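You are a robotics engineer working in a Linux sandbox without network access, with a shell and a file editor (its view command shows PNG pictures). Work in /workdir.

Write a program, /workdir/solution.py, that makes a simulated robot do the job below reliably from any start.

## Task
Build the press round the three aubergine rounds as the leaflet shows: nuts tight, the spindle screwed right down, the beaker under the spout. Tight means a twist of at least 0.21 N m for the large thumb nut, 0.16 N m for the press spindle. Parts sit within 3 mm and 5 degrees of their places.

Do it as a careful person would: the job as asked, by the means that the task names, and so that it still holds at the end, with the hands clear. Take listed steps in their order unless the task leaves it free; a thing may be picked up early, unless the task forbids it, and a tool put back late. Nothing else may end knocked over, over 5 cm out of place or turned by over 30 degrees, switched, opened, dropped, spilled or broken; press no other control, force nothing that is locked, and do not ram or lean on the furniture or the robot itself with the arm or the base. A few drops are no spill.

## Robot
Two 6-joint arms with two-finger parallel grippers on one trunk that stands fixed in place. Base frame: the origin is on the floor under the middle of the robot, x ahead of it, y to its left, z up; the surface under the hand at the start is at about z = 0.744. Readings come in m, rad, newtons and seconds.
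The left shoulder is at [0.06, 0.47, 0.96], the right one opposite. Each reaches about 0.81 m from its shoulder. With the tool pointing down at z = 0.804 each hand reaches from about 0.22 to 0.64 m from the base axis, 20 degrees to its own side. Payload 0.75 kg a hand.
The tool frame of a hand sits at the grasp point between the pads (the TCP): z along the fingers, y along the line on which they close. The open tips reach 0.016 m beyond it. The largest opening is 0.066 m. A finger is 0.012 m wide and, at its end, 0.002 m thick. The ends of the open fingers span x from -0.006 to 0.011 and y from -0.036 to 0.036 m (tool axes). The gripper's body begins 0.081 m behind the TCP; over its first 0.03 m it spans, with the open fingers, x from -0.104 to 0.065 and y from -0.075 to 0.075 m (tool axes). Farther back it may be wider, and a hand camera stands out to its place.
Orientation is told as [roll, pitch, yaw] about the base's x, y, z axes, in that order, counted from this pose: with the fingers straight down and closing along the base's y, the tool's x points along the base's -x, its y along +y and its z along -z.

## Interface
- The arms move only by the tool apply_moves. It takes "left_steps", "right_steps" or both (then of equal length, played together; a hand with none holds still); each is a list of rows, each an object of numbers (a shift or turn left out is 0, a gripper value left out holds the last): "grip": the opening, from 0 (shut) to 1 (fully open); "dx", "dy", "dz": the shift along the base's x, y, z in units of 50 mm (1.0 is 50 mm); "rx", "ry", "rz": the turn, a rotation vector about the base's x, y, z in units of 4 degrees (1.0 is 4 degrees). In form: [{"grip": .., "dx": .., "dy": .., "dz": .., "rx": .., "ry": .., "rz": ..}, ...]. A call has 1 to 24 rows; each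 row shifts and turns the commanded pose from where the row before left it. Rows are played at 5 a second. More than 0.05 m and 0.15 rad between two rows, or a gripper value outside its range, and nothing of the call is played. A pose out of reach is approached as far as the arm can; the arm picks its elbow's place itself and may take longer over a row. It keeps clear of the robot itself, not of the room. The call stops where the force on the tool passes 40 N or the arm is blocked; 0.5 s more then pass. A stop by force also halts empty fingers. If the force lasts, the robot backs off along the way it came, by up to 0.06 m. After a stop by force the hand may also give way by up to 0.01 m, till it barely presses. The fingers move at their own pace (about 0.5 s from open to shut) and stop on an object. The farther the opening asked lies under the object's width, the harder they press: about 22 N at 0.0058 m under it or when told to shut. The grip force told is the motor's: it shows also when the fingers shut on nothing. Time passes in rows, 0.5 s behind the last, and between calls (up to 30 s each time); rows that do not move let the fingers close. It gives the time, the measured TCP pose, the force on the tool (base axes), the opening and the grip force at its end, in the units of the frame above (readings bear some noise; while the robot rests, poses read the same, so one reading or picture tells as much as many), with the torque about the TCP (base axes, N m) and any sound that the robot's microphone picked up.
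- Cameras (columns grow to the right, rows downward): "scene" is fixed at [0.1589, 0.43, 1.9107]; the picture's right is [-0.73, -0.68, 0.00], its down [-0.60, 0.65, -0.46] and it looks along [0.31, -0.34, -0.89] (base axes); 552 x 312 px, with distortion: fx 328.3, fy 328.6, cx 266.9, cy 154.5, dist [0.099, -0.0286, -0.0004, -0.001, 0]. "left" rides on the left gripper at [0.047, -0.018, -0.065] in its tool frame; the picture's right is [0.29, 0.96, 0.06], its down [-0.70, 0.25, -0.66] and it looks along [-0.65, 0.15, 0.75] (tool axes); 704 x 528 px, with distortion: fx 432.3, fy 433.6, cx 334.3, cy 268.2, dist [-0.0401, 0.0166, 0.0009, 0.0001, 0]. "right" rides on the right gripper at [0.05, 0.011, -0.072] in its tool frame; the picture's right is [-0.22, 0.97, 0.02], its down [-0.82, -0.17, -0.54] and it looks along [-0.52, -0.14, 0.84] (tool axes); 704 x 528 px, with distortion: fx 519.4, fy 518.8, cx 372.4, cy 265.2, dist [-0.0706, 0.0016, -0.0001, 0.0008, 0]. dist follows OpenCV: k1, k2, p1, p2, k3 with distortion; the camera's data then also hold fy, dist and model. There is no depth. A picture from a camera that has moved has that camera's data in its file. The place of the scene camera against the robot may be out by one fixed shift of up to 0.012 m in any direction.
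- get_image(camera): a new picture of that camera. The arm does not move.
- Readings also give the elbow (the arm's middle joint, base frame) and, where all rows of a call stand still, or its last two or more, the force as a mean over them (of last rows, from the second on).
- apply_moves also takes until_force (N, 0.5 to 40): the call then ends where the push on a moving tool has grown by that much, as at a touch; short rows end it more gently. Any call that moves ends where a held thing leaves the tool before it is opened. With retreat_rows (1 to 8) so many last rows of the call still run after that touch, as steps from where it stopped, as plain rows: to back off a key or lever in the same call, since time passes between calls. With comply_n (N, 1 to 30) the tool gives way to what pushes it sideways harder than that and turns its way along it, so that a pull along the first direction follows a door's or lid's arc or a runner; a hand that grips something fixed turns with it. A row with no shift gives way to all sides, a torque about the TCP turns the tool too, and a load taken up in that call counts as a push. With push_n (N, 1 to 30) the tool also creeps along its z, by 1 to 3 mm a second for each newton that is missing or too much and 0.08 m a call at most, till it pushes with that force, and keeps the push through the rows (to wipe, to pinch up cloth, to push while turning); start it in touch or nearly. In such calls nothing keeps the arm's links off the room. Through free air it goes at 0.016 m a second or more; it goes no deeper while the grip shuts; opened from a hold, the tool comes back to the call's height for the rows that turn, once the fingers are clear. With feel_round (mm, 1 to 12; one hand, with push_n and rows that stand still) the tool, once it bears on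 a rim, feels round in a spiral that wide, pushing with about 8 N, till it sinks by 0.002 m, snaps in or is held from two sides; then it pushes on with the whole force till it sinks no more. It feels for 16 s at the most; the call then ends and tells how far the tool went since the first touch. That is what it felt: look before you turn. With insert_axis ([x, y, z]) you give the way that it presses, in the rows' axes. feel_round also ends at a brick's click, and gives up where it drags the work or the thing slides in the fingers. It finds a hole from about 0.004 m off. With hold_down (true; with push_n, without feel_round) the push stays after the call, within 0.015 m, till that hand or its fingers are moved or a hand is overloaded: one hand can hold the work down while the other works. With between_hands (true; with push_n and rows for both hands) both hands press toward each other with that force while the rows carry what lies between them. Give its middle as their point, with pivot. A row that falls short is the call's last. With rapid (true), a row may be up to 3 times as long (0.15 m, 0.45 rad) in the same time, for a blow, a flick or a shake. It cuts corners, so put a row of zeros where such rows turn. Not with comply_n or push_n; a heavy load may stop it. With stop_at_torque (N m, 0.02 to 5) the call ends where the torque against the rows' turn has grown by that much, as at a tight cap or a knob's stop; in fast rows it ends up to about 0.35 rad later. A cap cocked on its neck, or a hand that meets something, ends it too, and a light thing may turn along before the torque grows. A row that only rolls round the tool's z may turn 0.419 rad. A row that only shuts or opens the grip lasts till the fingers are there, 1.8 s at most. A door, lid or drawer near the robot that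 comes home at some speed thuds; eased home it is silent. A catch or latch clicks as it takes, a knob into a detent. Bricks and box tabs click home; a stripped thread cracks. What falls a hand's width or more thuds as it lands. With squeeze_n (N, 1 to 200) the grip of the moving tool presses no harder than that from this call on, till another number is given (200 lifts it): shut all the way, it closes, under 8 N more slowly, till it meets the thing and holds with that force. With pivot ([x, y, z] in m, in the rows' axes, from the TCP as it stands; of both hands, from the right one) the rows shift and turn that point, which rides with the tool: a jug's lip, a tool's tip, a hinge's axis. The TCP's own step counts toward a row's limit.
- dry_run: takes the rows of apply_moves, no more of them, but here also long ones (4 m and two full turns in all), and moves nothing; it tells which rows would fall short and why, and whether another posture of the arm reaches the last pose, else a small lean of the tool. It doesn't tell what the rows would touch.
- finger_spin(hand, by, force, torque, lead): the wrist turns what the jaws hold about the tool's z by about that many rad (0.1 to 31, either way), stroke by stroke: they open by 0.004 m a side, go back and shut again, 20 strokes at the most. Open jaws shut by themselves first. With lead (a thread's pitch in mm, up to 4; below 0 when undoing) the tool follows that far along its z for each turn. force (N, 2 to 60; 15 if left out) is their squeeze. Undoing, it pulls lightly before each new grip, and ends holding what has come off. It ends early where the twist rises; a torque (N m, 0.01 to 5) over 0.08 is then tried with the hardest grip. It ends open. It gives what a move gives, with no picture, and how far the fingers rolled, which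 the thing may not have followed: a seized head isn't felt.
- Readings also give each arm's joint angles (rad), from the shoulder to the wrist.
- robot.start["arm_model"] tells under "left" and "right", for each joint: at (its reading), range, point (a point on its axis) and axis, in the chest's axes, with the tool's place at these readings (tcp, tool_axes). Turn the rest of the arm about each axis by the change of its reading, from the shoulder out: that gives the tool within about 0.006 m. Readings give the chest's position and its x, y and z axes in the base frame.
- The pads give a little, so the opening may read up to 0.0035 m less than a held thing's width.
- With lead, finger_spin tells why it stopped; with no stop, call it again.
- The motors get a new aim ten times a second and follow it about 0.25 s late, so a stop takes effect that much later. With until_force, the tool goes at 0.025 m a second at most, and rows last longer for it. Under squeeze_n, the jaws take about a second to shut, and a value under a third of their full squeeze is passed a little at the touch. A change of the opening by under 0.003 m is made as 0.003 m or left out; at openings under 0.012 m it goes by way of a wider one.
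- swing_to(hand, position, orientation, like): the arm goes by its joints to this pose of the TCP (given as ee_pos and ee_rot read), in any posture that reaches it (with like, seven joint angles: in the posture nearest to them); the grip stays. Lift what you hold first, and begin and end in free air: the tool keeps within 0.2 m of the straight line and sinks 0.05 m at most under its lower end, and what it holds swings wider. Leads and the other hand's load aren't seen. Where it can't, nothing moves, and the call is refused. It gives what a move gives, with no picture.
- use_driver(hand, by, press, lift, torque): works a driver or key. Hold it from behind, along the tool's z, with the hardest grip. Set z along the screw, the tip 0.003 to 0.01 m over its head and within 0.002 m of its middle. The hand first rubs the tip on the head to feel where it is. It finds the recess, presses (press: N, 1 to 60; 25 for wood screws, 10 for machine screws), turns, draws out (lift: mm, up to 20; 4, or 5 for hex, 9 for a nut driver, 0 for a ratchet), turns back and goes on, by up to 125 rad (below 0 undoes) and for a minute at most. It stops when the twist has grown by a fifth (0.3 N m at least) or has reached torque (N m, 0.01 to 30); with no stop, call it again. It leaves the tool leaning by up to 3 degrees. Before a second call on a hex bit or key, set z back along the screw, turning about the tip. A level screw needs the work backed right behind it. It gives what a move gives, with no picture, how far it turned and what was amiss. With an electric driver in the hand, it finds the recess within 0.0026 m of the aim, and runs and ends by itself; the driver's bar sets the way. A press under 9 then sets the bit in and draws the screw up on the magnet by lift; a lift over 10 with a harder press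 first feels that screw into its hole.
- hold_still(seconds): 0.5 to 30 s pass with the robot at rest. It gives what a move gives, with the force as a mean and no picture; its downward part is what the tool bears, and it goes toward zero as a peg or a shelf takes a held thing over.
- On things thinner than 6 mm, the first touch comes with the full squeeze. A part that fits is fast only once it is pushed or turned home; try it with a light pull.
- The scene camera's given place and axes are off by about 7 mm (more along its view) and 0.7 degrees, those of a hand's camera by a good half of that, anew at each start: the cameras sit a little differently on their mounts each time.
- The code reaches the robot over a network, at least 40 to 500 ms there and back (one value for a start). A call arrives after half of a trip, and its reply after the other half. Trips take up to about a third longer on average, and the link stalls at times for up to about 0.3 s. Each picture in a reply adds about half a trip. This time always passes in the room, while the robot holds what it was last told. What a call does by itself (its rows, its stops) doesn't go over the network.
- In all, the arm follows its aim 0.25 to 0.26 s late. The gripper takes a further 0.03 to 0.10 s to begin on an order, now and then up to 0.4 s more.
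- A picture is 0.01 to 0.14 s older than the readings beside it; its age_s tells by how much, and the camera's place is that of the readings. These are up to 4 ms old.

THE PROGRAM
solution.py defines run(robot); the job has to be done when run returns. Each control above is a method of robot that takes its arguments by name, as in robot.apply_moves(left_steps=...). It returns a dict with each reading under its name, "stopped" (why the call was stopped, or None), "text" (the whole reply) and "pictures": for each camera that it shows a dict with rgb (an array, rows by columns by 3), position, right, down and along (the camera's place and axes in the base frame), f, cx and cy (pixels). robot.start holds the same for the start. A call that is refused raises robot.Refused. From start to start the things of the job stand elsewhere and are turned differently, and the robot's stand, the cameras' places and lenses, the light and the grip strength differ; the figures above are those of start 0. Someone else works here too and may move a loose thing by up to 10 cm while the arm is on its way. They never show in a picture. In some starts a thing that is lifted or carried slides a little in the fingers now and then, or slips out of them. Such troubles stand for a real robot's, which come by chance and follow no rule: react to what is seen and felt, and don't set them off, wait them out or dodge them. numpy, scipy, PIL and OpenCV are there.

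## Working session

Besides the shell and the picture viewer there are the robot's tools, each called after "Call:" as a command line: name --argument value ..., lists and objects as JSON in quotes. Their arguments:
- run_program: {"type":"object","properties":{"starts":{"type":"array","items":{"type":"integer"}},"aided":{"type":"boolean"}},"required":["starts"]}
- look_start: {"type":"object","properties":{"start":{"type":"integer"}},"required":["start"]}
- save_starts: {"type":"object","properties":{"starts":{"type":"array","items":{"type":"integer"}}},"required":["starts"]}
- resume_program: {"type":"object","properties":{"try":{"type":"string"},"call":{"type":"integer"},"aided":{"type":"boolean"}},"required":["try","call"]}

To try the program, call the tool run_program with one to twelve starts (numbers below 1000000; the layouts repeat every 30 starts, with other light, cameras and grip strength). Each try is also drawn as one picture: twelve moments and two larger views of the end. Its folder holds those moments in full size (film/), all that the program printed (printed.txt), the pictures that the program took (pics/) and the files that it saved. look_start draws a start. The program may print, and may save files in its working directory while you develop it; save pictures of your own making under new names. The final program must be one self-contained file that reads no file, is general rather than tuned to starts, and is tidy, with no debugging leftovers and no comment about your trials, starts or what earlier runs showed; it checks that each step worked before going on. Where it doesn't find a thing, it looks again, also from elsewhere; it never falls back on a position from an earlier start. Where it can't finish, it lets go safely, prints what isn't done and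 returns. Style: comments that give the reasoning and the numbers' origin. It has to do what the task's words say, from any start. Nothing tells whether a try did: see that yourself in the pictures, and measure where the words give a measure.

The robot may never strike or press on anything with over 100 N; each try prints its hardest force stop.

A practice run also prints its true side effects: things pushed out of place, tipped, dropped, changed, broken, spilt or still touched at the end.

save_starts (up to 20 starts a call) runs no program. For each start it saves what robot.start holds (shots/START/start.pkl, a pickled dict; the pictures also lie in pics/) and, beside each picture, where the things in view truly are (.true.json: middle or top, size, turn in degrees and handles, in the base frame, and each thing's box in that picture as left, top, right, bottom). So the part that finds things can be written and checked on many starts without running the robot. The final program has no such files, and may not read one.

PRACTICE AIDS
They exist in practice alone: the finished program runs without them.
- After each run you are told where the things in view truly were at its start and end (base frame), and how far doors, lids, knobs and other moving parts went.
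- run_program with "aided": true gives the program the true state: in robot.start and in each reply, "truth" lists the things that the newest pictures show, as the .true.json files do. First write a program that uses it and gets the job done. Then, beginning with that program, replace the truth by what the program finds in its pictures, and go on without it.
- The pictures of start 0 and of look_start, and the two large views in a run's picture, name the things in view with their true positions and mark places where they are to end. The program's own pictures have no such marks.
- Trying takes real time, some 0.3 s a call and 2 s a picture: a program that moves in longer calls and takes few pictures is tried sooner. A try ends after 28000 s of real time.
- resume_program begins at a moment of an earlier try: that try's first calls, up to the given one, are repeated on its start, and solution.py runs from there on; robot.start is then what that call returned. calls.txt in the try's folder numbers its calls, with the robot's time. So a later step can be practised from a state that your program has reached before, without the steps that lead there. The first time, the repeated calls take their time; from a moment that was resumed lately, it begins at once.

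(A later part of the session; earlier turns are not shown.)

```bash
cd /workdir; cat src/80_handling.py
```

```text
# ---------------------------------------------------------------- taking and placing

BEFORE_POST = shift(z=-0.06)


def way_out(T):
    """The steepest direction in which the fingers slide off what lies between them."""
    return unit(UP - T[2, 1] * T[:3, 1])


class Handler(Bench):
    """Takes, carries, fits and screws single parts, and slides the press."""

    def go(self, arm, T, step=0.012, **how):
        if leeway(arm.joints(T)) < -0.15:
            raise Mishap(f"the {arm.side} arm does not reach that far")
        if not arm.go(T, step, **how):
            raise Mishap(f"the {arm.side} arm was stopped")

    def hover(self, arm, T, within=1.8 * MM):
        """Each move lands a little off, so it is made again till one lands near enough."""
        for near_enough in (within, within, within, within, 5 * MM, 7 * MM, 10 * MM):
            miss = gap(arm.T, T)
            if norm(miss[:3]) + 0.05 * norm(miss[3:]) < near_enough:
                return
            self.go(arm, T)
        if norm(gap(arm.T, T)[:3]) > 10 * MM:
            raise Mishap(f"something holds the {arm.side} arm up")

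    def spots(self, part, heights, rests):
        """Poses on the free table before the board in which the part could be set down, to be taken anew."""
        kind, spots = part.kind, []
        for (x, y), rest in itertools.product(((0.27, 0.1), (0.27, -0.1), (0.3, 0.27), (0.3, -0.27)), rests):
            yaws = np.arange(0, max(kind.period(rest) - 0.01, 0.01), np.pi / 4)
            spots += [shift(x, y, self.table) @ turn(UP, yaw) @ rest for yaw in yaws]
        spots = np.array(spots)
        return spots[heights.clearance(shift(z=13 * MM) @ spots, kind.points) >= 12]

    def plan(self, part, place, *without):
        kind, heights = part.kind, self.heights(part, *without)
        goal, rise = self.press.T @ place @ shift(z=kind.drop), kind.clear - place[2, 3] - kind.drop
        return first_leg(self.rig.arms, part, goal, rise, heights, self.spots(part, heights, kind.steady))

    def way_nearer(self, arm, load):
        """The freest way to slide the gripped part nearer, till lifting it would put only that load on the shoulder."""
        T, heights, options = arm.T, self.heights(arm.held), [(np.inf, [])]
        for toward in arm.q[0] + np.arange(-60, 61, 15) * DEG:
            steps = np.outer(np.arange(0.003, 0.1, 0.003), -about(2, toward)[:, 0]) - MM * UP
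            path = arm.joints(frames(T[:3, :3], T[:3, 3] + steps))
            path = path[:(shoulder_load(path, arm.held.kind.weight) > load).sum() + 1]
            if leeway(path).min() > -0.02:
                clouds = arm.clouds(path)
                buried = clouds[..., 2] + 3 * MM < heights.map[heights.cells(clouds)]
                options.append((buried.sum() + len(path), list(path)))
        note("nearer", [(cost, len(path)) for cost, path in options])
        return min(options, key=lambda option: option[0])[1]

    def pick(self, part, leg):
        """Grip the part and lift it; with a pinch that can only drag, draw it nearer and let go."""
        arm, grasp = leg.arm, leg.grasp
        if leg.cost > HOPELESS:
            raise Mishap(f"no hand can take the {part.kind.name} to its place")
        self.park(arm.other)
        part.missed.append(leg.pose)
        above = shift(*25 * MM * way_out(leg.pose)) @ leg.pose
        arm.grip(leg.opening)
        self.move(arm, above)
        self.hover(arm, above, 2.5 * MM)
        note("plan", part.kind.name, arm.side, leg.cost, grasp.width * 1000, grasp.tool[:3, 2], leg.pose[:3, 2], leg.spot is not None)
        if not self.still_there(arm.look(), part):
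            raise Lost(part)
        self.go(arm, leg.pose, 0.007, touching=True)
        for true_enough in (1.6, 2.4, 3):
            if norm(gap(arm.T, leg.pose)[:3]) > true_enough * MM:
                arm.learn_lag(0.1)
                self.go(arm, leg.pose, touching=True)
        note("at grasp", gap(arm.T, leg.pose) * 1000)
        arm.grip(0, part.kind.squeeze)
        note("gripped", arm.opening * 1000, grasp.width * 1000, gap(arm.T, leg.pose) * 1000)
        # Taken at a slant, the part may or may not have tipped into the grip.
        tipped = leg.pose @ inv(grasp.tool)
        slant = min((gap(T, tipped) for T in part.T @ part.kind.likes), key=norm)
        arm.held, arm.hold = part, inv(leg.pose) @ nudged(tipped, slant / 2)
        load = shoulder_load(arm.q, part.kind.weight)
        if grasp.cost == DRAG:
            # One N m less is about 6 cm nearer.
            arm.follow([arm.q, *self.way_nearer(arm, load - 1)], touching=True)
            self.release(arm, 6 * MM).missed.clear()
            return
        if load > LIFTABLE + 0.1:
            arm.follow([arm.q, *self.way_nearer(arm, LIFTABLE)], touching=True)
        if not arm.follow(arm.lifted(arm.q, np.array([6, 12, 18, 25, 25]) * MM)):
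            self.let_go(arm)
            raise Mishap(f"the {part.kind.name} does not come up")
        if abs(arm.opening - grasp.width) > 4.5 * MM:
            raise Mishap(f"the {part.kind.name} does not lie right in the fingers")
        part.missed.clear()

    def measure(self, arm, at_press=True):
        """See how the held part sits, with the other hand's camera from two sides and with its own."""
        part = arm.held
        points = part.sample()
        # The picture has to show what lies just under the part, too.
        points = np.r_[points, points[np.argsort(points[:, 2])[:4]] - 3 * MM * UP]
        pictures = self.inspect(arm.other, points, [0.16 + part.kind.radius] * 2, 35 * DEG, part) + [arm.look()]
        if at_press and not self.register(pictures):
            self.find_press(arm.other, (2, 8, 40))
        spread = doubt((1.3, 0.9, 1.3), (1, 2, 1), arm.T, part.T[:3, 3] - put(arm.T, PAD))
        # It may have swung down about the line between the pads. If it isn't seen, the worst is assumed.
        swung = [arm.T @ shift(*PAD) @ turn(EY, a * DEG) @ shift(*-PAD) @ arm.hold for a in range(-100, 101, 25)]
        swung = [T for T in swung if put(T, part.kind.middle)[2] < part.middle[2] - 3 * MM]
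        seen = self.follow_part(pictures, part, spread, swung)
        if not seen:
            part.T = min(swung, key=lambda T: put(T, part.kind.middle)[2], default=part.T)
        arm.hold = inv(arm.T) @ part.T
        if not seen:
            raise Mishap(f"the {part.kind.name} is not seen in the fingers")

    def best_turn(self, arm, goal, rise):
        """Of the poses that are as good as the goal, the one that the hand can best bring the part to."""
        goals = goal @ arm.held.kind.likes
        opening = min(round(arm.opening / MM) + 5, 66)
        cost = strain(arm, goals @ inv(arm.hold), opening, self.heights(arm.held), rise, give=0.045)
        return cost.min(), arm.held.kind.likes[cost.argmin()]

    def release(self, arm, spare=3.5 * MM):
        arm.grip(arm.opening + 2 * spare)
        part, arm.held = arm.held, None
        arm.go(shift(*25 * MM * way_out(arm.T)) @ arm.T, 0.008)
        return part

    def let_go(self, arm):
        """Lower the held part onto whatever is under it, and open the fingers."""
        heights, cloud = self.heights(arm.held), arm.clouds(arm.q[None])[0]
        free = (cloud[:, 2] - heights.map[heights.cells(cloud)]).min()
        down = arm.line(shift(z=-max(free, 0)) @ arm.T, 0.008)
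        arm.follow([arm.q, *itertools.takewhile(lambda q: leeway(q) > -0.1, down)], touching=True)
        self.release(arm)

    def set_down(self, arm, spot):
        goal = spot @ self.best_turn(arm, spot, 0.025)[1]
        self.move(arm, shift(z=0.03) @ goal @ inv(arm.hold))
        self.measure(arm, at_press=False)
        self.park(arm.other)
        self.go(arm, shift(z=6 * MM) @ goal @ inv(arm.hold))
        self.go(arm, shift(z=-0.7 * MM) @ goal @ inv(arm.hold), 0.003, touching=True)
        self.release(arm, 6 * MM)

    def insert(self, arm, place):
        """Bring the held part into its place in the press, and let go of it."""
        kind = arm.held.kind
        clear = kind.clear - place[2, 3]
        low = kind.entry - place[2, 3] + 4 * MM if kind.entry else 3.3 * MM

        def tool(height, aside=0.0):
            return self.press.T @ place @ shift(aside, 0, height) @ like @ inv(arm.hold)

        # If it turns out to have slid far in the fingers, the way down is planned and measured anew.
        for _ in range(3):
            cost, like = self.best_turn(arm, self.press.T @ place @ shift(z=kind.drop), clear - kind.drop)
            note("turn", cost)
            if cost > HOPELESS:
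                raise Mishap(f"the {kind.name} sits badly in the fingers")
            planned = tool(clear, kind.aside)
            self.move(arm, planned)
            self.measure(arm)
            ends = np.array([tool(clear, kind.aside), tool(kind.drop)])
            slid = (abs(gap(ends[0], planned)) > np.repeat([8 * MM, 6 * DEG], 3)).any()
            if not slid and leeway(arm.joints(ends)).min() > -0.08:
                break
        else:
            raise Mishap(f"the {kind.name} keeps sliding in the fingers")
        self.hover(arm, tool(clear, kind.aside))
        self.go(arm, tool(low, kind.aside), 0.016)
        if kind.entry:
            self.peck(arm, lambda height: tool(low - 4 * MM + height), measured=clear - low < 0.012)
        # A part that nothing guides is set down anew till the hand has landed true.
        for true_enough in (0.9, 1, 1.1, 1.3, 1.5):
            if not kind.drop:
                self.hover(arm, tool(3.3 * MM), 1.3 * MM)
            self.go(arm, tool(kind.drop - 0.5 * MM), 0.01, touching=True)
            note("placed", gap(arm.T, tool(kind.drop)) * 1000)
            if kind.drop or norm(gap(arm.T, tool(0))[:2]) < true_enough * MM:
                break
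        return self.release(arm)

    def peck(self, arm, tool, measured):
        """Dab the part down till it goes into its fit. tool gives the pose that holds it so high above the mouth.

        Each dab lands a little off at random; where it was held up, the fit can't be, and the next goes
        where it is now likeliest. Dabs turn the part in the fingers, so it is measured anew after a few.
        """
        grid = np.moveaxis(np.mgrid[-4:4.1:0.2, -4:4.1:0.2], 0, -1) * MM
        belief = (1 + (norm(grid) / MM) ** 2) ** -2
        for attempt in range(5):
            if attempt or not measured:
                self.hover(arm, tool(4 * MM), 2.5 * MM)
                self.measure(arm)
            self.hover(arm, tool(4 * MM), 2.5 * MM)
            mouth, drift = tool(0), np.zeros(2)
            for _ in range(4):
                chance = cv2.GaussianBlur(belief, (0, 0), 3)
                aim = grid[np.unravel_index(chance.argmax(), chance.shape)]
                poses = [shift(*aim - drift, z * MM) @ mouth for z in (4, 4, 2, 0.5, -1, -3, -5, -5)]
                if not arm.follow(list(arm.joints(np.array(poses))), touching=True):
                    raise Mishap(f"the {arm.side} arm was stopped")
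                landed = put(arm.T @ arm.hold, np.zeros(3)) - put(mouth @ arm.hold, np.zeros(3))
                note("peck", aim * 1000, landed * 1000, self.rig.reply[arm.side + "_contact_force"])
                if landed[2] < -3 * MM:
                    return
                belief *= 1 - 0.85 * np.exp(-(norm(grid - landed[:2]) / (0.6 * MM)) ** 2)
                drift += 0.35 * np.clip(landed[:2] - aim, -2 * MM, 2 * MM)
        raise Mishap(f"the {arm.held.kind.name} does not go in")

    def screw(self, part):
        """Turn a part down its thread, stroke by stroke. Tells whether it came tight."""
        kind, seat = part.kind, self.press.T @ part.place
        cost, arm, poses = best_stroke(self.rig.arms, kind, seat, self.heights(part))
        if cost > HOPELESS:
            raise Mishap(f"no hand can turn the {kind.name}")
        advance, width = kind.pitch * (len(poses) - 1) / 48, kind.pinches[0][2] * kind.shape.mm
        heights = np.maximum(np.arange(max(part.T[2, 3] - seat[2, 3], 0), -1.5 * kind.pitch, -advance), 0)
        note("strokes", arm.side, cost, len(poses), poses[0, :3, 2], heights[0] * 1000)
        self.park(arm.other)
        arm.grip(width + 10 * MM)
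        self.move(arm, shift(z=heights[0] + 0.02) @ poses[0])
        for height in heights:
            self.hover(arm, shift(z=height + 0.5 * MM) @ poses[0], 2.2 * MM)
            part.T = shift(z=height) @ seat
            note("stroke", height * 1000)
            path = arm.joints(shift(z=max(height - advance - 0.5 * MM, -0.3 * MM)) @ poses[1:])
            try:
                if self.stroke(arm, kind, width, path, near_seat=height - advance < kind.pitch / 2):
                    return True
            finally:
                arm.grip(width + 10 * MM)
            arm.follow(eased(arm.q, arm.joints(shift(z=height + 0.5 * MM) @ poses[-2::-1])))
        return False

    def stroke(self, arm, kind, width, path, near_seat):
        """Grip a part and turn it along the path. Tells whether it came tight.

        The fingers serve as a torque limiter. Only when the part stands fast can its corners prise them apart,
        which takes the squeeze times the length of a flat, and friction on top: over 0.25 N m for both threads.
        Near the seat they are read every 15 degrees; past a corner they would walk off and rock the press.
        """
        arm.grip(0, kind.squeeze)
        flats = WIDEST
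        for piece in np.split(path, len(path) // 2 if near_seat else 1):
            flats = min(flats, arm.opening)
            if flats < width - 5 * MM or not arm.follow([*piece, piece[-1]], touching=True):
                raise Mishap(f"the {kind.name} does not turn in the fingers")
            note("turned", gap(arm.T, arm.true_pose(piece[-1])) * 1000, self.rig.reply[arm.side + "_torque"][2], arm.opening * 1000, self.rig.reply[arm.side + "_grip_force"])
            if near_seat and arm.opening > flats + 0.7 * MM:
                return True
        return False

    def handhold(self, arm, goal, opening):
        """The best grip low on the arm's own post for sliding the press, and the step to make."""
        mm = self.press.shape.mm
        toward, lean, height = (grid.ravel() for grid in np.meshgrid(
            np.arange(-40, 111, 10) * DEG, np.arange(20, 76, 5) * DEG, (82, 90, 98, 110)))
        posts = np.outer(height, UP * mm) + arm.sign * POST_Y * mm * EY
        step = put(goal, posts[0]) - put(self.press.T, posts[0])
        poses = frames(leaned(-arm.sign * toward, lean), put(self.press.T, posts))
        heights = Heights([body for body in self.bodies if body not in self.built], self.table)
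        built = cKDTree(np.concatenate([put(body.T, skin(body.shape.corners, 7 * MM)) for body in self.built]))
        on_the_way = [shift(*share * step) @ poses for share in np.linspace(0, 1, 9)]
        ends = [T @ shift(*share * BEFORE_POST[:3, 3]) for T in on_the_way[::8] for share in (0, 0.5, 1)]
        cost = np.max([strain(arm, T, opening - 20, heights, 0) for T in on_the_way]
                      + [strain(arm, T, opening, heights, 0) for T in ends], 0)
        # From the side, a finger gets behind the post. The higher the grip, the sooner the press tips.
        cost += np.cos(toward) + 0.03 * (height - height.min())
        for T in (poses, self.press.T @ inv(goal) @ on_the_way[-1]):
            apart = built.query(put(T, hand_points(opening)[1]), distance_upper_bound=0.02)[0].min(1)
            cost += np.interp(apart / MM, (3, 4, 11), (HOPELESS, 15, 0))
        if cost.min() > HOPELESS:
            raise Mishap(f"the {arm.side} hand finds no hold on the press")
        return poses[cost.argmin()], step

    def slide_press(self, goal):
        """Slide the press on its board with a hand on each post, or on the sleeve round it."""
        opening = 44 if len(self.built) > 4 else 36
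        posts = np.multiply([(0, POST_Y, 0), (0, -POST_Y, 0)], self.press.shape.mm)
        for near_enough in (8, 8, 12, 18, 25):
            if norm(put(goal, posts) - put(self.press.T, posts)).max() < near_enough * MM:
                return
            holds = {arm: self.handhold(arm, goal, opening) for arm in self.rig.arms}
            self.park(self.rig.right)
            for arm, (pose, _) in holds.items():
                arm.grip(opening * MM)
                self.move(arm, pose @ BEFORE_POST)
                self.hover(arm, pose @ BEFORE_POST, 3 * MM)
                self.go(arm, pose, touching=True)
                note("handhold", arm.side, pose[:3, 2], leeway(arm.joints(pose)), gap(arm.T, pose) * 1000)
            for arm in holds:
                arm.grip(0)
            starts, steps = np.array([arm.T for arm in holds]), np.array([step for _, step in holds.values()])
            done = 0 * steps
            # The soft arms trail their load: ask for that much more, and then take the strain off.
            for more, pace in ((1, 0.006), (2, 1), (0, 1)):
                aims = starts.copy()
                aims[:, :3, 3] += done + more * (steps - done)
                count = int(norm(steps).max() / pace) + 2
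                paths = {arm: list(arm.joints(np.linspace(frame(T[:3, :3], arm.T[:3, 3]), T, count)[1:]))
                         for arm, T in zip(holds, aims)}
                through = self.rig.play(paths, touching=True)
                done = (np.array([arm.T for arm in holds]) - starts)[:, :3, 3] * [1, 1, 0]
                note("slid", done.ravel() * 1000, steps.ravel() * 1000, [(self.rig.reply[arm.side + "_contact_force"], arm.opening) for arm in holds])
                if not through or norm(steps - done).max() > 0.025:
                    steps = done
            before, after = put(self.press.T, posts), put(self.press.T, posts) + done
            turned = heading(after[0] - after[1]) - heading(before[0] - before[1])
            self.set_press(nudged(self.press.T, np.r_[done.mean(0), turned * UP]))
            for arm in holds:
                arm.grip((opening + 6) * MM)
            self.rig.play({arm: arm.line(arm.T @ BEFORE_POST, 0.015) for arm in holds})
            self.park(arm.other)
            # The board may have slid along.
            pictures = self.find_press(arm, (8, 40))
            match(pictures, self.board, doubt((5, 1.5, 0.05), (0.01, 0.01, 0.15)), self.bodies[1:], 3000)
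        raise Mishap("the press does not slide")
```

```bash
cd /workdir; cat src/70_bench.py; cat src/62_kinds.py
```

```text
# ---------------------------------------------------------------- knowing what is where

BOARD_HEIGHT = 0.755        # a first guess; the pictures give the true one
PARKED = np.array([0.27, 0.55, 1.08])
LIKELY, SURE = 0.58, 0.8    # in a survey true parts score 0.5 to 1.5, chance likenesses mostly under 0.5, at worst 0.76


def lattice(x, y, z):
    """Points all over a level rectangle."""
    return np.array([(a, b, z) for a in np.linspace(*x, 10) for b in np.linspace(*y, 10)])


class Bench:
    """The robot's picture of the table, and the looking that keeps it true."""

    def __init__(self, rig):
        self.rig = rig
        self.parts = []
        self.press = Body(base_shape(0.96), shift(0.55, 0, BOARD_HEIGHT))
        self.board = Body(Shape(), self.press.T)
        self.beam = Body(Shape().block((0, 170), (-800, 800), (0, 840)), np.eye(4))
        self.unknown = [Body(Shape().block((350, 950), (-700, 800), (0, 1000)), np.eye(4))]

    @property
    def table(self):
        return self.board.T[2, 3] - BOARD * self.board.shape.mm

    @property
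    def bodies(self):
        return [self.board, self.press, *self.parts]

    @property
    def built(self):
        return [self.press, *[part for part in self.parts if part.place is not None]]

    def around(self, point, reach=0.2):
        return [self.board, self.press, *[part for part in self.parts if norm(part.middle - point) < reach]]

    def heights(self, *without):
        return Heights([body for body in (*self.bodies, self.beam, *self.unknown) if body not in without], self.table)

    def room_for(self, arm):
        return Room(arm, self.heights(arm.held))

    def move(self, arm, T, room=None):
        goal = arm.joints(T)
        path = leeway(goal) > -0.05 and (room or self.room_for(arm)).route(goal)
        if not path:
            raise NoWay(f"the {arm.side} arm has no way to get there")
        if not arm.follow(path):
            raise Mishap(f"the {arm.side} arm was stopped on its way")

    def park(self, arm, first_try=True):
        """Bring an arm out of the way. If the other one boxes it in, that one goes first."""
        home = frame(DOWN, PARKED * [1, arm.sign, 1])
        if norm(gap(home, arm.T)[:3]) > 0.03:
            try:
                self.move(arm, home)
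            except NoWay:
                if not first_try:
                    raise
                self.park(arm.other, False)
                self.move(arm, home)

    def ready_to_look(self, arm):
        """Open the fingers, which would fill the picture. Returns the arm's room."""
        if arm.opening < WIDEST - 2 * MM:
            if self.heights().clearance(arm.T[None], np.concatenate(hand_points(66)))[0] < 6:
                self.park(arm)
            arm.grip(WIDEST)
        return self.room_for(arm)

    def inspect(self, arm, points, distances, slope, without=None, then=None):
        """Pictures that show the points from about these distances, and from different sides.

        slope is how steeply they should look down; the last one is taken near the tool pose `then`.
        """
        target, room = points.mean(0), self.ready_to_look(arm)
        poses, eyes = room.viewpoints([target], min(distances))
        unseen = ~arm.view.shows((points - poses[:, None, :3, 3]) @ poses[:, :3, :3])
        for body in (*self.around(target), arm.other.body()):
            if body is not without:
                there = inv(body.T)
                unseen |= np.array([body.shape.hides(put(there, eyes), point, -MM) for point in put(there, points)]).T
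        q, ways = arm.joints(poses), unit(target - eyes)
        cost = 4 * unseen.mean(1) + 2 * (np.arcsin(-ways[:, 2]) - slope) ** 2 + 0.1 * q[:, 3] ** 2
        pictures = []
        for distance in distances:
            travel = abs(q - arm.q).max(1)
            if then is not None:
                travel = travel * (len(pictures) == 0) + 2 * abs(q - arm.joints(then)).max(1)
            best = (cost + 8 * abs(norm(target - eyes) - distance) + 0.35 * travel + 0.2 * (travel > 0.01)).argmin()
            if abs(q[best] - arm.q).max() > 0.01:
                self.move(arm, poses[best], room)
            pictures.append(arm.look())
            cost += 2.5 * np.exp(-(angle_between(ways, ways[best]) / 0.7) ** 2)
        return pictures

    def scan(self, arm, points, count):
        """So many pictures that between them show each point often, from steeply above and close by."""
        self.park(arm.other)
        room = self.ready_to_look(arm)
        poses, eyes = room.viewpoints(points, 0.26)
        sights = eyes[:, None] - points
        worth = arm.view.shows((points - poses[:, None, :3, 3]) @ poses[:, :3, :3]) * unit(sights)[..., 2] ** 3
        worth *= np.minimum(0.3 / norm(sights), 1)
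        wanted, chosen, pictures = np.ones(len(points)), [], []
        for _ in range(count):
            chosen.append((worth @ wanted).argmax())
            wanted *= 1 - 0.65 * worth[chosen[-1]]
            worth[norm(eyes - eyes[chosen[-1]]) < 0.07] *= 0.2
        while chosen:
            chosen.sort(key=lambda k: -abs(arm.joints(poses[k]) - arm.q).max())
            self.move(arm, poses[chosen.pop()], room)
            pictures.append(arm.look())
        return pictures

    def set_press(self, T):
        for part in self.built[1:]:
            part.T = T @ inv(self.press.T) @ part.T
        self.press.T = T

    def register(self, pictures, slides=(1, 4)):
        """Fit the pictures to the press, which may have slid by so many mm on its board. Tells whether it shows."""
        others = self.around(self.press.T[:3, 3] + 0.1 * UP, 0.3)[2:]
        for slide in slides:
            seen, spread = Body(self.press.shape, self.press.T), doubt((slide, slide, 0.05), (0.01, 0.01, 0.4 * slide))
            search(pictures, seen, spread + doubt(0.7, 0.05), others, 1500 + 400 * slide)
            priors = {seen: (self.press.T, spread), **{picture: (picture.T, doubt(0.7, 0.15)) for picture in pictures}}
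            refine(pictures, [seen], priors, others)
            note("press", gap(seen.T, self.press.T) * 1000, [agreement([p], seen, others)[0] for p in pictures], *[gap(p.T, priors[p][0]) * 1000 for p in pictures])
            score, count = agreement(pictures, seen, others)
            note("press [count", count)
            # A few edges fit nearly anywhere, so it takes many to believe in a long slide.
            if score > 0.3 and (slide == 1 or count > 80):
                self.set_press(seen.T)
                return True
            for picture in pictures:
                picture.T = priors[picture][0]
        return False

    def find_press(self, arm, slides):
        points = put(self.press.T, np.array([(*p, z) for p in ngon(6, 68) for z in (12, 74)]) * self.press.shape.mm)
        pictures = self.inspect(arm, points, [0.25, 0.25], 55 * DEG)
        if not self.register(pictures, slides):
            raise Mishap("the press is not to be seen")
        return pictures

    def follow_part(self, pictures, part, spread, elsewhere=()):
        """Fit a part's pose. It has mostly stirred very little, but now and then a lot. Tells whether it shows."""
        others, before = self.around(part.middle), part.T
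        guesses = [(before, 1, 0.55), (before, 3, 0.55), (before, 8, 0.3), *[(T, 6, 0.45) for T in elsewhere]]
        # From close by, true parts score about 0.4 to 0.8, chance likenesses under 0.27.
        best, found = 0.27, None
        for guess, wider, enough in guesses:
            part.T = guess
            score = part.match(pictures, wider * spread, others, 600 + 1000 * wider) - 0.03 * np.log(wider)
            if score > best:
                best, found = score, part.T
            if best > enough:
                break
        part.T = before if found is None else found
        note("followed", part.kind.name, best, gap(part.T, before) * 1000, show=(pictures, [part, self.press], others))
        return found is not None

    def locate(self, arm, part, then=None):
        """Look at a loose part from close by, on the way to the tool pose `then`."""
        self.park(arm.other)
        size, rocks = part.kind.radius, part.kind.rocks / 3
        pictures = self.inspect(arm, part.sample(), [0.19 + 0.6 * size, 0.13 + 0.8 * size], 62 * DEG, part, then)
        spread = doubt((2, 2, 0.7), (rocks, rocks, 3), lever=part.T[:3, 3] - part.middle)
        # Someone may have moved it between the two pictures.
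        if not (self.follow_part(pictures, part, spread) and self.still_there(pictures[-1], part)):
            raise Lost(part)
        self.settle(part)

    def still_there(self, picture, part):
        seen, others = Body(part.shape, part.T), [body for body in self.around(part.middle) if body is not part]
        search([picture], seen, doubt(1, 0.5), others, 400)
        score, count = agreement([picture], seen, others)
        note("glance", score, count)
        return count < 15 or score > 0.15

    def view_press(self, arm):
        """Pictures of the press in postures that differ enough to tell the arm's faults apart."""
        ahead, pictures = heading(self.press.T[:3, 3] - arm.shoulder), []
        room = self.room_for(arm)
        for toward, back, height, lean, roll in (
                (ahead, 0.22, 1.08, 0, 0), (ahead, 0.17, 0.97, 15, 0), (0, 0.17, 0.97, 15, 0),
                (ahead / 2, 0.2, 0.93, 30, 0), (-1.2 * arm.sign, 0.2, 1.0, 20, 0),
                (ahead, 0.13, 1.08, 25, 70), (ahead, 0.16, 1.08, 25, -50)):
            T = frame(leaned(toward, lean * DEG, roll * arm.sign * DEG), self.press.T[:3, 3] * [1, 1, 0] + height * UP)
            T = shift(*-back * about(2, toward)[:, 0]) @ T
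            while arm.joints(T)[2] < LOWEST[2] + 0.17:
                T = shift(*-5 * MM * about(2, ahead)[:, 0]) @ T
            self.move(arm, arm.true_pose(np.clip(arm.joints(T), LOWEST, HIGHEST)), room)
            pictures.append(arm.look())
        self.park(arm)
        arm.find_mount(pictures)
        return pictures

    def calibrate(self, tray):
        """Learn the arms' faults and the kit's scale from the press, whose tray should be at that point."""
        self.press.T = self.board.T = shift(*tray[:2], BOARD_HEIGHT)
        # Till they are found, the parts, the press and the leaflet get a wide berth.
        berth = Shape().block((-190, 300), (-600, 600), (0, 118)).block((-40, 40), (-125, 125), (0, 245))
        self.unknown = [Body(berth.block((190, 400), (-280, 280), (0, 330)), self.press.T)]
        pictures = [picture for arm in self.rig.arms for picture in self.view_press(arm)]
        scale = 0.96
        for spread in (doubt(17, (2, 2, 4)), doubt(4, 1), doubt(2, 0.7)):
            sightings, scores = [], []
            for picture in pictures:
                picture.arm.place_camera(picture)
                seen = Body(self.press.shape, self.press.T)
                search([picture], seen, spread, tries=10000)
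                search([picture], seen, 0.3 * spread)
                information = refine([picture], [seen], {seen: (self.press.T, doubt(30, 5))})
                sightings.append((picture, inv(picture.T) @ seen.T, information))
                scores.append(agreement([picture], seen)[0])
            scale *= fit_faults(self.rig.arms, self.press, sightings)
            self.press.shape = base_shape(scale)
            note("calibrated", scale, np.array(scores), self.press.T[:3, 3])
        self.board, self.kinds = Body(board_shape(scale), self.press.T), leaflet(scale)
        return np.median(scores) > 0.4

    def overview(self, arm):
        """A picture of the table's middle from a safe height."""
        arm.faults = np.zeros(18)
        self.move(arm, frame(leaned(-0.6 * arm.sign, 0), (0.33, 0.2 * arm.sign, 1.1)))
        picture = arm.look()
        self.park(arm)
        return picture

    def survey(self):
        """Find the press's base, and calibrate the arms on it."""
        arms = self.rig.arms
        self.rig.play({arm: arm.line(frame(DOWN, [*arm.T[:2, 3], PARKED[2]]), 0.03) for arm in arms}, touching=True)
        for arm in sorted(arms, key=lambda arm: -arm.sign * arm.T[1, 3]):
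            self.park(arm)
        # An arm may hide the press from the scene camera; then the hands look for it.
        for pictures in ([self.rig.scene()], map(self.overview, arms)):
            trays = [tray for picture in pictures for tray in red_ring(picture, BOARD_HEIGHT + 0.065)]
            if trays and self.calibrate(np.mean(trays, 0)):
                break
        else:
            raise Mishap("the press's base is not to be seen")

    def take_stock(self):
        """Find all loose parts."""
        self.parts = self.built[1:]
        self.unknown = [Body(Shape().block((-190, 230), (-600, 600), (0, 108)), self.board.T)]
        for arm in self.rig.arms:
            # Each arm takes its half of the board and the table round it; the tall parts stand in front.
            points = np.r_[lattice((-160, 270), (90, 540), 5), lattice((-140, 20), (140, 410), 100)]
            points = put(self.board.T, points * [1, arm.sign, 1] * self.board.shape.mm)
            pictures = self.scan(arm, points, 12)
            match(pictures[::2], self.board, doubt((2, 2, 0.05), (0.01, 0.01, 0.4)), [self.press])
            plan = Plan(pictures, points, [self.board, self.press])
            note("board", gap(self.board.T, self.press.T) * 1000)
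            for kind in sorted(self.kinds, key=lambda kind: -kind.radius):
                if kind.side == arm.side:
                    self.discover(plan, kind, sure=SURE)
        for kind in self.kinds:
            if self.missing(kind):
                self.hunt(kind)
        self.unknown = []

    def nearer_arm(self, point):
        return min(self.rig.arms, key=lambda arm: norm(point - arm.shoulder))

    def hunt(self, kind, near=None):
        """Look for a missing part, patch by patch, beginning where it was last known to be."""
        if near is None:
            near = put(self.board.T, [0.1, 0.3 if kind.side == "left" else -0.3, 0])
        across = [(x, y) for x in (0.3, 0.5, 0.7) for y in self.board.T[1, 3] + np.arange(-0.5, 0.51, 0.2)]
        for x, y in [near[:2], *sorted(np.array(across), key=lambda centre: norm(centre - near[:2]))]:
            points = lattice((x - 0.12, x + 0.12), (y - 0.12, y + 0.12), self.board.T[2, 3])
            points[::2] += 2 * kind.middle
            plan = Plan(self.scan(self.nearer_arm(points.mean(0)), points, 5), points, [self.board, self.press])
            self.discover(plan, kind)
            self.discover(plan, kind, self.press.T[2, 3] + np.multiply((10.4, 16, FLOOR), self.press.shape.mm))
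            note("hunted", x, y, self.missing(kind), show=(plan.pictures, [p for p in self.parts if p.kind is kind], []))
            if not self.missing(kind):
                return
        raise Mishap(f"a {kind.name} is not to be found")

    def missing(self, kind):
        return len(kind.places) - sum(part.kind is kind for part in self.parts)

    def settle(self, part):
        """Stand the part on what is just under it: pictures from above tell its height least well."""
        heights = self.heights(part)
        points = put(part.T, np.concatenate(part.shape.corners))
        gaps = points[:, 2] - heights.map[heights.cells(points)]
        gaps = gaps[abs(gaps) < 5 * MM]
        if len(gaps):
            part.T = shift(z=-gaps.min() - 0.5 * MM) @ part.T

    def drafts(self, plan, kind, rests, ledges):
        """The likeliest parts of a kind in the plan with their scores, on the ledges or else on table or board."""
        grounds = ledges if len(ledges) else np.linspace(self.table, self.board.T[2, 3], 3)
        drawn = ((score, Part(kind, T)) for score, T in plan.guesses(kind, rests, grounds))
        possible, found = (pair for pair in drawn if not self.overlaps(pair[1], 10 * MM)), []
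        for score, part in itertools.islice(possible, (len(rests) + 1) * (self.missing(kind) + 2)):
            pictures = [picture for picture in plan.pictures if picture.shows(put(part.T, kind.points)).mean() > 0.3]
            pictures = sorted(pictures, key=lambda picture: norm(picture.eye - part.middle))[:6]
            spread = doubt((2, 2, 3), (kind.rocks, kind.rocks, 8), lever=part.T[:3, 3] - part.middle)
            found.append((score + part.match(pictures, spread, self.around(part.middle), 800), part))
        note(kind.name, np.sort([score for score, _ in found])[::-1])
        return found

    def discover(self, plan, kind, ledges=(), sure=np.inf):
        """Add the missing parts of a kind that the plan shows, lying in a usual way or else in any.

        Unless its score makes it sure, each has to stand the test of a close look.
        """
        drafts = []
        for rests, bonus, least in ((kind.rests[:kind.usual], 0.1, SURE), (kind.rests[kind.usual:], 0, LIKELY)):
            if rests and self.missing(kind):
                drafts += [(score + bonus, part) for score, part in self.drafts(plan, kind, rests, ledges)]
            drafts.sort(key=lambda pair: pair[0])
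            while drafts and drafts[-1][0] > least and self.missing(kind):
                score, part = drafts.pop()
                if not self.overlaps(part, 4 * MM):
                    self.parts.append(part)
                    self.settle(part)
                    try:
                        if score < sure:
                            note("confirming", kind.name, score, part.middle)
                            self.locate(self.nearer_arm(part.middle), part)
                    except Mishap:
                        self.parts.remove(part)

    def overlaps(self, part, lift):
        """Whether the part, even if it were so much higher, would lie within other things."""
        core = part.middle + 0.9 * (put(part.T, part.kind.points) - part.middle)
        inside = [body.shape.holds(put(inv(body.T), core + lift * UP)) for body in self.around(part.middle)]
        return np.any(inside, 0).mean() > 0.12
# ---------------------------------------------------------------- the parts and the leaflet's steps

PAD = np.array([3.7, 0, 11.8]) * MM     # where the fingers bear, in the tool frame: 4 mm behind their ends
ROUND = 24                              # a round part is tried at so many turns
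DRAG = 99                               # marks a pinch that can only drag: the pads hold just 0.07 N m about their line


class Grasp:
    def __init__(self, tool, width, cost):
        self.tool, self.width, self.cost = tool, width, cost

    def opening(self, spare):
        """An opening in whole mm that leaves so many mm on each side."""
        return min(round(self.width / MM + 2 * spare), 66)


class Kind:
    """A kind of part. Its origin is the middle of its underside as it sits in the press.

    spins, flips: it looks the same after one so-manyth of a turn about z, and upside down.
    tilts: degrees about x and y by which it may also lie on the table.
    pinches: for each a point, the line of closing, the width there, and how much it is to be shunned.
    places: x, y, z and turn in the press. It comes in at the height `clear`, goes down `aside` off its place,
    meets a close fit at the height `entry`, and may be let go `drop` above its place.
    squeeze, weight: in N. pitch: of its thread. black: the height of a black knob on it.
    usual: so many of its ways to lie are looked for first; it rocks by so many degrees in them, and can be set
    down in those that are steady.
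    """

    def __init__(self, name, shape, side, spins, flips, tilts, pinches, places, clear,
                 entry=None, aside=0, drop=0, squeeze=FULL_SQUEEZE, weight=0,
                 pitch=0, black=None, usual=1, rocks=0.5, steady=(0,)):
        self.name, self.shape, self.side, self.spins, self.pinches = name, shape, side, spins, pinches
        self.squeeze, self.pitch, self.usual, self.rocks = squeeze, pitch * shape.mm, usual, rocks
        self.weight = weight * (shape.mm / MM) ** 3
        self.points = skin(shape.corners, 7 * MM)
        corners = np.concatenate(shape.corners)
        self.middle = UP * corners[:, 2].max() / 2
        self.radius = norm(corners - self.middle).max()
        ways_up = [np.eye(4), shift(*2 * self.middle) @ turn(EX, np.pi)][:1 + flips]
        self.likes = np.array([turn(UP, 2 * np.pi * k / spins) @ up for up in ways_up for k in range(spins)])
        self.rests = [self.lying(rot(np.multiply((*tilt, 0), DEG))) for tilt in [(0, 0), *tilts]]
        self.steady = [self.rests[k] for k in steady]
        self.places = [shift(*np.multiply(place[:3], shape.mm)) @ turn(UP, place[3] * DEG) for place in places]
        self.clear, self.aside, self.drop = clear * shape.mm, aside * shape.mm, drop * shape.mm
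        self.entry = entry and entry * shape.mm
        self.black = black and UP * black * shape.mm

    def lying(self, R):
        """Its pose on the ground when turned that way, with its middle over the origin."""
        T = frame(R) @ shift(*-self.middle)
        return shift(z=-put(T, np.concatenate(self.shape.corners))[:, 2].min()) @ T

    def period(self, rest):
        """After what turn about the vertical it looks the same, lying that way."""
        if abs(rest[2, 2]) > 0.99:
            return 2 * np.pi / self.spins if self.spins < 8 else 0
        return np.pi if len(self.likes) > self.spins else 2 * np.pi

    @cached_property
    def grasps(self):
        """Each pinch from every angle, with the camera to either side, that keeps the hand off the part."""
        grasps, widest = [], 105 if len(self.likes) > self.spins else 172.5
        for point, axis, width, cost in self.pinches:
            ahead = -UP if axis[2] == 0 else EX
            for angle, side in itertools.product(np.arange(-widest, widest + 1, 7.5) * DEG, (1, -1)):
                y, z = side * axis, rot(axis * angle) @ ahead
                R = np.c_[np.cross(y, z), y, z]
                grasp = Grasp(frame(R, np.multiply(point, self.shape.mm) - R @ PAD), width * self.shape.mm, cost)
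                if not self.shape.holds(put(grasp.tool, np.concatenate(hand_points(grasp.opening(3))[:2]))).any():
                    grasps.append(grasp)
        return grasps

    @cached_property
    def too_low(self):
        """Which grasps would put the hand into the table, whichever steady way the part lies on it."""
        lying = np.concatenate([rest @ self.likes for rest in self.steady])
        return np.array([put(lying @ grasp.tool, hand_points(grasp.opening(5))[1])[..., 2].min(1).max() < 5 * MM
                         for grasp in self.grasps])

    def misfit(self, T, goal):
        """By how many m and rad the part at T misses the goal."""
        turns = inv(goal) @ T @ self.likes
        cosine = turns[:, 2, 2] if self.spins >= 8 else (np.trace(turns, axis1=1, axis2=2) - 2) / 2
        return norm(put(T, self.middle) - put(goal, self.middle)), np.arccos(min(cosine.max(), 1))


def leaflet(scale):
    """The kinds of part in the leaflet's order."""
    def posts(z):
        return [(0, POST_Y, z, 0), (0, -POST_Y, z, 0)]

    def outward(degrees):
        return rot(UP * degrees * DEG)[:, 0]

    sleeve_top, stack_top, stave_top, bar_top = BLOCK_TOP + 50, FLOOR + 3 * 18, SLOT_BOTTOM + 100, POST_TOP + 16
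    on_side = [(90, 0)]
    return [
        # Aubergine dents from 7 N on. It is held high up, or the fingertips would drag the round below.
        Kind("aubergine round", Shape(scale).cylinder(28.7, 0, 18, bevel=1.5, top=0.3).circle(27.5, 18),
             "right", ROUND, True, on_side, [((0, 0, 12), EY, 58, 0), ((0, 0, 9), UP, 18, 3)],
             [(0, 0, FLOOR + 18 * k, 0) for k in range(3)], clear=stack_top, squeeze=4),
        Kind("sleeve", Shape(scale, 1.5).cylinder(12.7, 0, 50).circle(8.8, 50).circle(8.8, 0, face=-1),
             "right", ROUND, True, on_side, [((0, 0, 37), EY, 26, 0), ((0, 0, 25), EY, 26, 1), ((0, 0, 25), UP, 50, 2)],
             posts(BLOCK_TOP), clear=STUD_TOP + 10, entry=POST_TOP, drop=4, weight=1, usual=2),
        Kind("hoop", hoop_shape(scale), "right", 2, True, [(0, 10), (0, -10), (6, 0), (-6, 0)],
             [(56.7 * outward(a) + z * UP, outward(a), 4, z / 4 - 1) for a in range(-60, 61, 15) for z in (6, 8.5)]
             + [((0, 72, 8), EX, 30, DRAG)],
             [(0, 0, sleeve_top, 0)], clear=STUD_TOP + 18, entry=POST_TOP, drop=4, weight=1.6, rocks=4),
        Kind("stave", Shape(scale, 2).box((-5.9, 5.9), (-12.8, 12.8), (0, 100), bevel=0.7),
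             "left", 2, True, [(90, 0), (0, 90)],
             [((0, 0, 88), EX, 12, 0), ((0, 0, 90), EY, 26, 0.3), ((0, 0, 62), EX, 12, 2), ((0, 0, 62), EY, 26, 2)],
             [(*46 * outward(a)[:2], SLOT_BOTTOM, a) for a in (45, 0, 90, 135, -45, 180, -90, -135)],
             clear=stave_top + 13, entry=FLOOR, aside=-3, drop=6, steady=(0, 2)),
        Kind("pressing plate", plate_shape(scale),
             "right", ROUND, False, [(130, 0), (180, 0)], [((0, 0, 31), EY, 23, 0), ((-27, 0, 6), UP, 11, 2)],
             [(0, 0, stack_top, 0)], clear=stave_top + 13, entry=stave_top),
        Kind("crossbar", crossbar_shape(scale), "left", 2, True, [(0, 28), (0, -28), (0, 90)],
             [((0, y, 8.5), EX, 32, cost) for y, cost in ((0, 0), (12, 1.3), (20, 4), (45, DRAG), (80, DRAG))]
             + [((0, 0, 8), UP, 16, 2)],
             [(0, 0, POST_TOP, 0)], clear=STUD_TOP + 18, entry=STUD_TOP, drop=2, weight=2.7, usual=3, rocks=5),
        # The threads are M8 and M12. Their squeezes set how tight they get: see Handler.stroke.
        Kind("thumb nut", nut_shape(scale), "left", ROUND, False, [(90, 0), (180, 0), (22, 0), (45, 0), (67, 0)],
             [((0, 0, 10), EY, 30.5, 0), ((0, 0, 7.4), UP, 14.8, 2), ((3, 0, 12.5), EY, 30.5, 2),
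              ((4.5, 0, 14.5), EY, 30.5, 5)],
             posts(bar_top), clear=STUD_TOP + 10, entry=STUD_TOP, drop=10, pitch=1.25, squeeze=22,
             usual=6, rocks=7, steady=(0, 1, 2)),
        Kind("spindle", spindle_shape(scale), "left", 8, False, [(91, 0), (76, 0), (62, 0), (106, 0), (180, 0)],
             [((0, 0, 65), EY, 40.4, 0), ((0, 0, 49), EY, 12, 2), ((0, 0, 24), EY, 11, 4), ((-14, 0, 66), UP, 14, 3)]
             + [(3 * outward(a) + z * UP, outward(a + 90), 11, cost)
                for a in (-15, 0, 15) for z, cost in ((25, 5), (13, 6.2), (4, DRAG))],
             [(0, 0, bar_top - 35.7, 0)], clear=STUD_TOP + 5, entry=bar_top, drop=20, pitch=1.75, squeeze=14,
             black=66, usual=5, rocks=7, steady=(2,)),
        Kind("beaker", beaker_shape(scale),
             "right", ROUND, False, [(90, 0), (180, 0)], [((0, 0, 25), EY, 44, 0)],
             [(-90.5, 0, 5.4, 0)], clear=25, aside=-18, squeeze=10),
    ]


class Part(Body):
    def __init__(self, kind, T):
        super().__init__(kind.shape, T)
        self.kind = kind
        self.place = None       # in the press, once it is fitted
        self.missed = []        # tool poses from which taking it has failed

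    @property
    def middle(self):
        return put(self.T, self.kind.middle)

    def match(self, pictures, spread, others, tries):
        """Find the pose within the doubt. The flats of a screwed part may be turned any way."""
        before, fits = self.T, []
        if self.kind.pitch:
            spread = either(spread, doubt(0, (0, 0, 9), before))
        for roll in (0, 15, -15) if self.kind.spins == 8 else (0,):
            self.T = before @ turn(UP, roll * DEG)
            fits.append((match(pictures, self, spread, others, tries), self.T))
        score, self.T = max(fits, key=lambda fit: fit[0])
        return score

    def sample(self):
        """A dozen points spread over the part."""
        return put(self.T, np.random.default_rng(0).permutation(self.kind.points)[:12])
```

```bash
cd /workdir; cat dev/lg.sh dev/tr.sh dev/th.py dev/vw.py; ./dev/lg.sh 046 166 380 440 | cut -c1-220
```

```text
#!/bin/bash
# lg.sh run start [from to] [exclude-regex]
awk -v a=${3:-0} -v b=${4:-99999} '$1+0>=a && $1+0<=b' /workdir/runs/$1_start$2/log.txt | sed -E 's/ +/ /g; s/\[ /[/g; s/ \]/]/g; s/^([0-9]+) [0-9]+s/\1/; s/ v[0-9]+.jpg//' | grep -vE "${5:- press \[|CHECKP|glance|at grasp}" | cut -c1-${W:-130}
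#!/bin/bash
awk -v a=$3 -v b=$4 '$1+0>=a && $1+0<=b' /workdir/runs/$1_start$2/trace.txt | sed -E 's/ +/ /g; s/\[ /[/g; s/ \]/]/g'
#!/usr/bin/env python
# th.py run start name from to : changes in truth
import sys,numpy as np
run,s,name,a,b=sys.argv[1:6]; seen=[]; tol=float(sys.argv[6]) if len(sys.argv)>6 else 1.5
for l in open(f'/workdir/runs/{run}_start{s}/truth.txt'):
    n,d=l.split(' ',1)
    if name not in d or int(n)>int(b) or int(n)<int(a)-15: continue
    d=eval(d); k=np.r_[np.array(d['centre'])*1000,d.get('tilt',0)]
    if not any(abs(k-o).max()<tol for o in seen):
        seen.append(k)
        if int(n)>=int(a): print(n,d['name'].split()[-1],d['centre'],'yaw',d.get('yaw'),'tilt',d.get('tilt'))
#!/usr/bin/env python
# vw.py run start:call ... -> tmp/a.png
import sys,cv2,numpy as np
run=sys.argv[1]; ims=[]
for a in sys.argv[2:]:
    s,n=a.split(':'); im=cv2.imread(f'/workdir/runs/{run}_start{s}/v{int(n):04d}.jpg')
    for k in range(im.shape[1]//704):
        i=im[:,k*704:k*704+704].copy(); cv2.putText(i,a,(5,25),0,.8,(0,255,255),2); ims.append(i)
c=3 if len(ims)>4 or len(ims)==3 else 2
ims+=[ims[0]*0]*(-len(ims)%c)
o=np.vstack([np.hstack(ims[i:i+c]) for i in range(0,len(ims),c)]); z=min(1,1500/o.shape[1])
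cv2.imwrite('/workdir/tmp/a.png',cv2.resize(o,None,fx=z,fy=z,interpolation=cv2.INTER_AREA))
386 followed sleeve 0.580 [0.28 0.13 -0.25 1.86 -2.15 0.07]
387 peck [0. 0.] [-0.08 -0.56 -4.95] [3.8 3.1 4.8] 
388 placed [0.6 0.23 1.87 1.07 -0.04 -5.8] 
395 followed sleeve 0.631 [0.77 -0.18 -0.56 -5.84 -2.35 -0.02]
395 checked 0.910 0.361 [0.67 -0.43 -0.56] 
395 NEXT fit hoop 
403 followed hoop 0.614 [-0.52 -0.14 0.27 3.38 4.07 0.26]
406 plan hoop right 13.249 3.996 [-0.35 -0.61 -0.71] [0.38 0.6 -0.71] False 
410 gripped 4.400 3.996 [-1.12 -1.39 -1.07 -0.17 3.28 -4.14] 
410 nearer [(inf, 0), (np.int64(19), 19), (np.int64(12), 12), (np.int64(10), 10), (np.int64(9), 9), (np.int64(8), 8), (np.int64(9)
412 turn 2.871 
419 followed hoop 0.587 [-0.88 -3.2 0.87 11.95 10.07 -76.86]
419 turn 102.535 
419 MISHAP the hoop sits badly in the fingers ['persist', 'fit', 'insert'] 
421 STOP stopped in row 5 (right hand): the force on the tool passed its limit at 40 N (the readings are from after the stop); the
422 SHORT ['right hand out of reach, approached as far as the arm canrow 7 (row 7: the arm is stretched; short by 0.009 m and 0.0 
432 followed hoop 0.270 [0. 0. 0. 0. 0. 0.]
432 MISHAP the hoop is not where it was ['persist', 'fit', 'fetch', 'locate'] 
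```

```bash
cd /workdir; ./dev/tr.sh 046 166 409 426 | cut -c1-300; grep -E "^42[12] " runs/046_start166/log.txt | cut -c1-700; python dev/th.py 046 166 round 280 700 1.0; python dev/th.py 046 166 hoop 380 470 3; sed -n 418,425p runs/046_start166/calls.txt | cut -c1-300
```

```text
409 980 r 2 T 1 [-1.6 -0.29 -1.57 -0.21 1.47 -0.63] dq [0.37 -4.93 15.4 7.38 -6.92 -8.95] way [-1 -1 1 1 -1 -1] q [0.3 1.17 0.79 0.76 0.72 -1.2] F [27.3, 7.3, -9.5] [0.06, 0.26, 0.19] 14.0
411 984 r 9 T 1 [0.74 -0.02 0.9 2.22 -2.08 -1.95] dq [-0.42 -0.46 -0.87 3. -1.26 -1.14] way [0 -1 1 1 -1 -1] q [0.3 1.07 1.02 0.88 0.64 -1.34] F [22.0, 6.4, -1.3] [-0.04, 0.22, 0.26] 4.4
412 985 r 5 F 1 [-4.05 -1.46 -13.45 -3.94 17.94 -4.34] dq [-0. 15.59 11.35 9.33 -8. -7.63] way [0 -1 1 -1 1 1] q [0.3 1.03 1.04 0.85 0.66 -1.3] F [21.9, 6.5, -13.0] [0.1, -0.06, -0.2] 4.4
414 993 r 30 F 1 [-0.97 -0.85 4.56 3.54 0.11 -1.18] dq [0.34 -10.34 6.01 0.44 0.77 2.6] way [1 -1 1 1 -1 -1] q [0.98 0.88 0.51 0.3 1.05 -0.45] F [20.9, 30.5, 3.0] [-0.27, 0.26, 0.03] 4.4
415 998 l 22 F 1 [-0.84 0.77 1.61 -0.66 -3.66 3.89] dq [1.05 -7.12 5.23 0.68 -2.94 -1.41] way [-1 1 -1 -1 1 1] q [-0.25 0.31 1.01 -0.52 1.77 2.09] F [-15.5, 4.5, -10.0] [0.05, -0.23, 0.14] 65.6
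417 1001 l 10 F 1 [1.65 -0.54 -2.58 9.01 8.57 -1.65] dq [-3.66 10.07 -9.84 7.85 0.66 -9.39] way [1 -1 1 -1 -1 -1] q [-0. 0.24 1.61 -0.99 1.62 1.9] F [15.2, 0.4, -0.3] [0.1, 0.08, -0.21] 65.6
420 1007 l 19 F 1 [-1.67 0.2 -0.03 5.54 1.1 0.41] dq [-1.52 -5.56 4.26 5.59 0.38 -1.5] way [1 -1 1 1 1 -1] q [0.35 -0.45 1.94 0.01 1.66 0.35] F [9.3, 3.5, 5.9] [-0.06, -0.13, -0.02] 65.6
421 1010 r 68 F 0 [48.09 377.57 230.65 43.68 42.26 2621.46] dq [11.13 195.06 -1244.9 959.48 -209.6 -3009.96] way [-1 1 1 -1 -1 1] q [0.98 0.88 0.5 0.3 1.11 -0.44] F [9.4, 14.0, 2.9] [-0.27, 0.23, 0.06] 4.4
423 1014 r 69 F 0 [19.7 340.21 269.73 104.59 239.36 2643.06] dq [10.55 112.94 -1281.11 942.58 55.97 -2953.33] way [-1 1 1 -1 -1 1] q [0.98 0.8 0.47 0.28 1.37 -0.39] F [1.5, 2.0, 2.4] [0.29, 0.05, -0.02] 4.4
424 1018 r 19 T 1 [1.26 0.14 -1.9 -0.46 4.4 -2.71] dq [-2.3 6.64 -6.08 2.83 2.23 0.84] way [-1 1 1 1 -1 -1] q [0.97 0.76 1.02 0.38 0.89 -0.59] F [1.8, 3.1, 5.0] [-0.12, 0.08, 0.04] 4.4
426 1022 r 5 F 1 [0.49 -0.24 7.1 5.39 -6.25 -0.99] dq [-0.16 -10.07 -3.27 -4.16 4.55 3.75] way [-1 -1 -1 -1 1 1] q [0.97 0.74 0.97 0.35 0.96 -0.55] F [-1.3, -0.9, -7.0] [0.26, -0.11, -0.09] 11.2
421 1207s STOP stopped in row 5 (right hand): the force on the tool passed its limit at 40 N (the readings are from after the stop); the commanded pose is now the measured one 
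422 1211s SHORT ['right hand out of reach, approached as far as the arm canrow 7 (row 7: the arm is stretched; short by 0.009 m and 0.0 rad)'] 
424 round [0.459, 0.131, 0.866] yaw 4.0 tilt 0
425 round [0.466, 0.132, 0.866] yaw 8.0 tilt 0
410 hoop [0.734, -0.216, 0.755] yaw -97.0 tilt 0
411 hoop [0.712, -0.223, 0.754] yaw -97.0 tilt 0
412 hoop [0.707, -0.225, 0.765] yaw -97.0 tilt 2
413 hoop [0.496, 0.101, 0.999] yaw -76.0 tilt 2
414 hoop [0.458, 0.125, 1.006] yaw -75.0 tilt 1
421 hoop [0.453, 0.119, 1.001] yaw -75.0 tilt 3
422 hoop [0.429, 0.09, 1.138] yaw -73.0 tilt 2
423 hoop [0.424, 0.081, 1.036] yaw -73.0 tilt 11
424 hoop [0.425, 0.082, 0.892] yaw -73.0 tilt 10
425 hoop [0.374, 0.043, 0.77] yaw -30.0 tilt 29
426 hoop [0.368, 0.041, 0.757] yaw -30.0 tilt 15
459 hoop [0.365, 0.045, 0.773] yaw -30.0 tilt 15
460 hoop [0.458, 0.105, 1.017] yaw 66.0 tilt 11
461 hoop [0.458, 0.13, 1.002] yaw 108.0 tilt 1
469 hoop [0.458, 0.129, 0.995] yaw 109.0 tilt 1
418 1001.6 s get_image
419 1002.0 s get_image
420 1007.1 s apply_moves
421 1009.6 s apply_moves
422 1012.7 s apply_moves
423 1014.0 s swing_to
424 1018.5 s apply_moves
425 1020.1 s apply_moves
```

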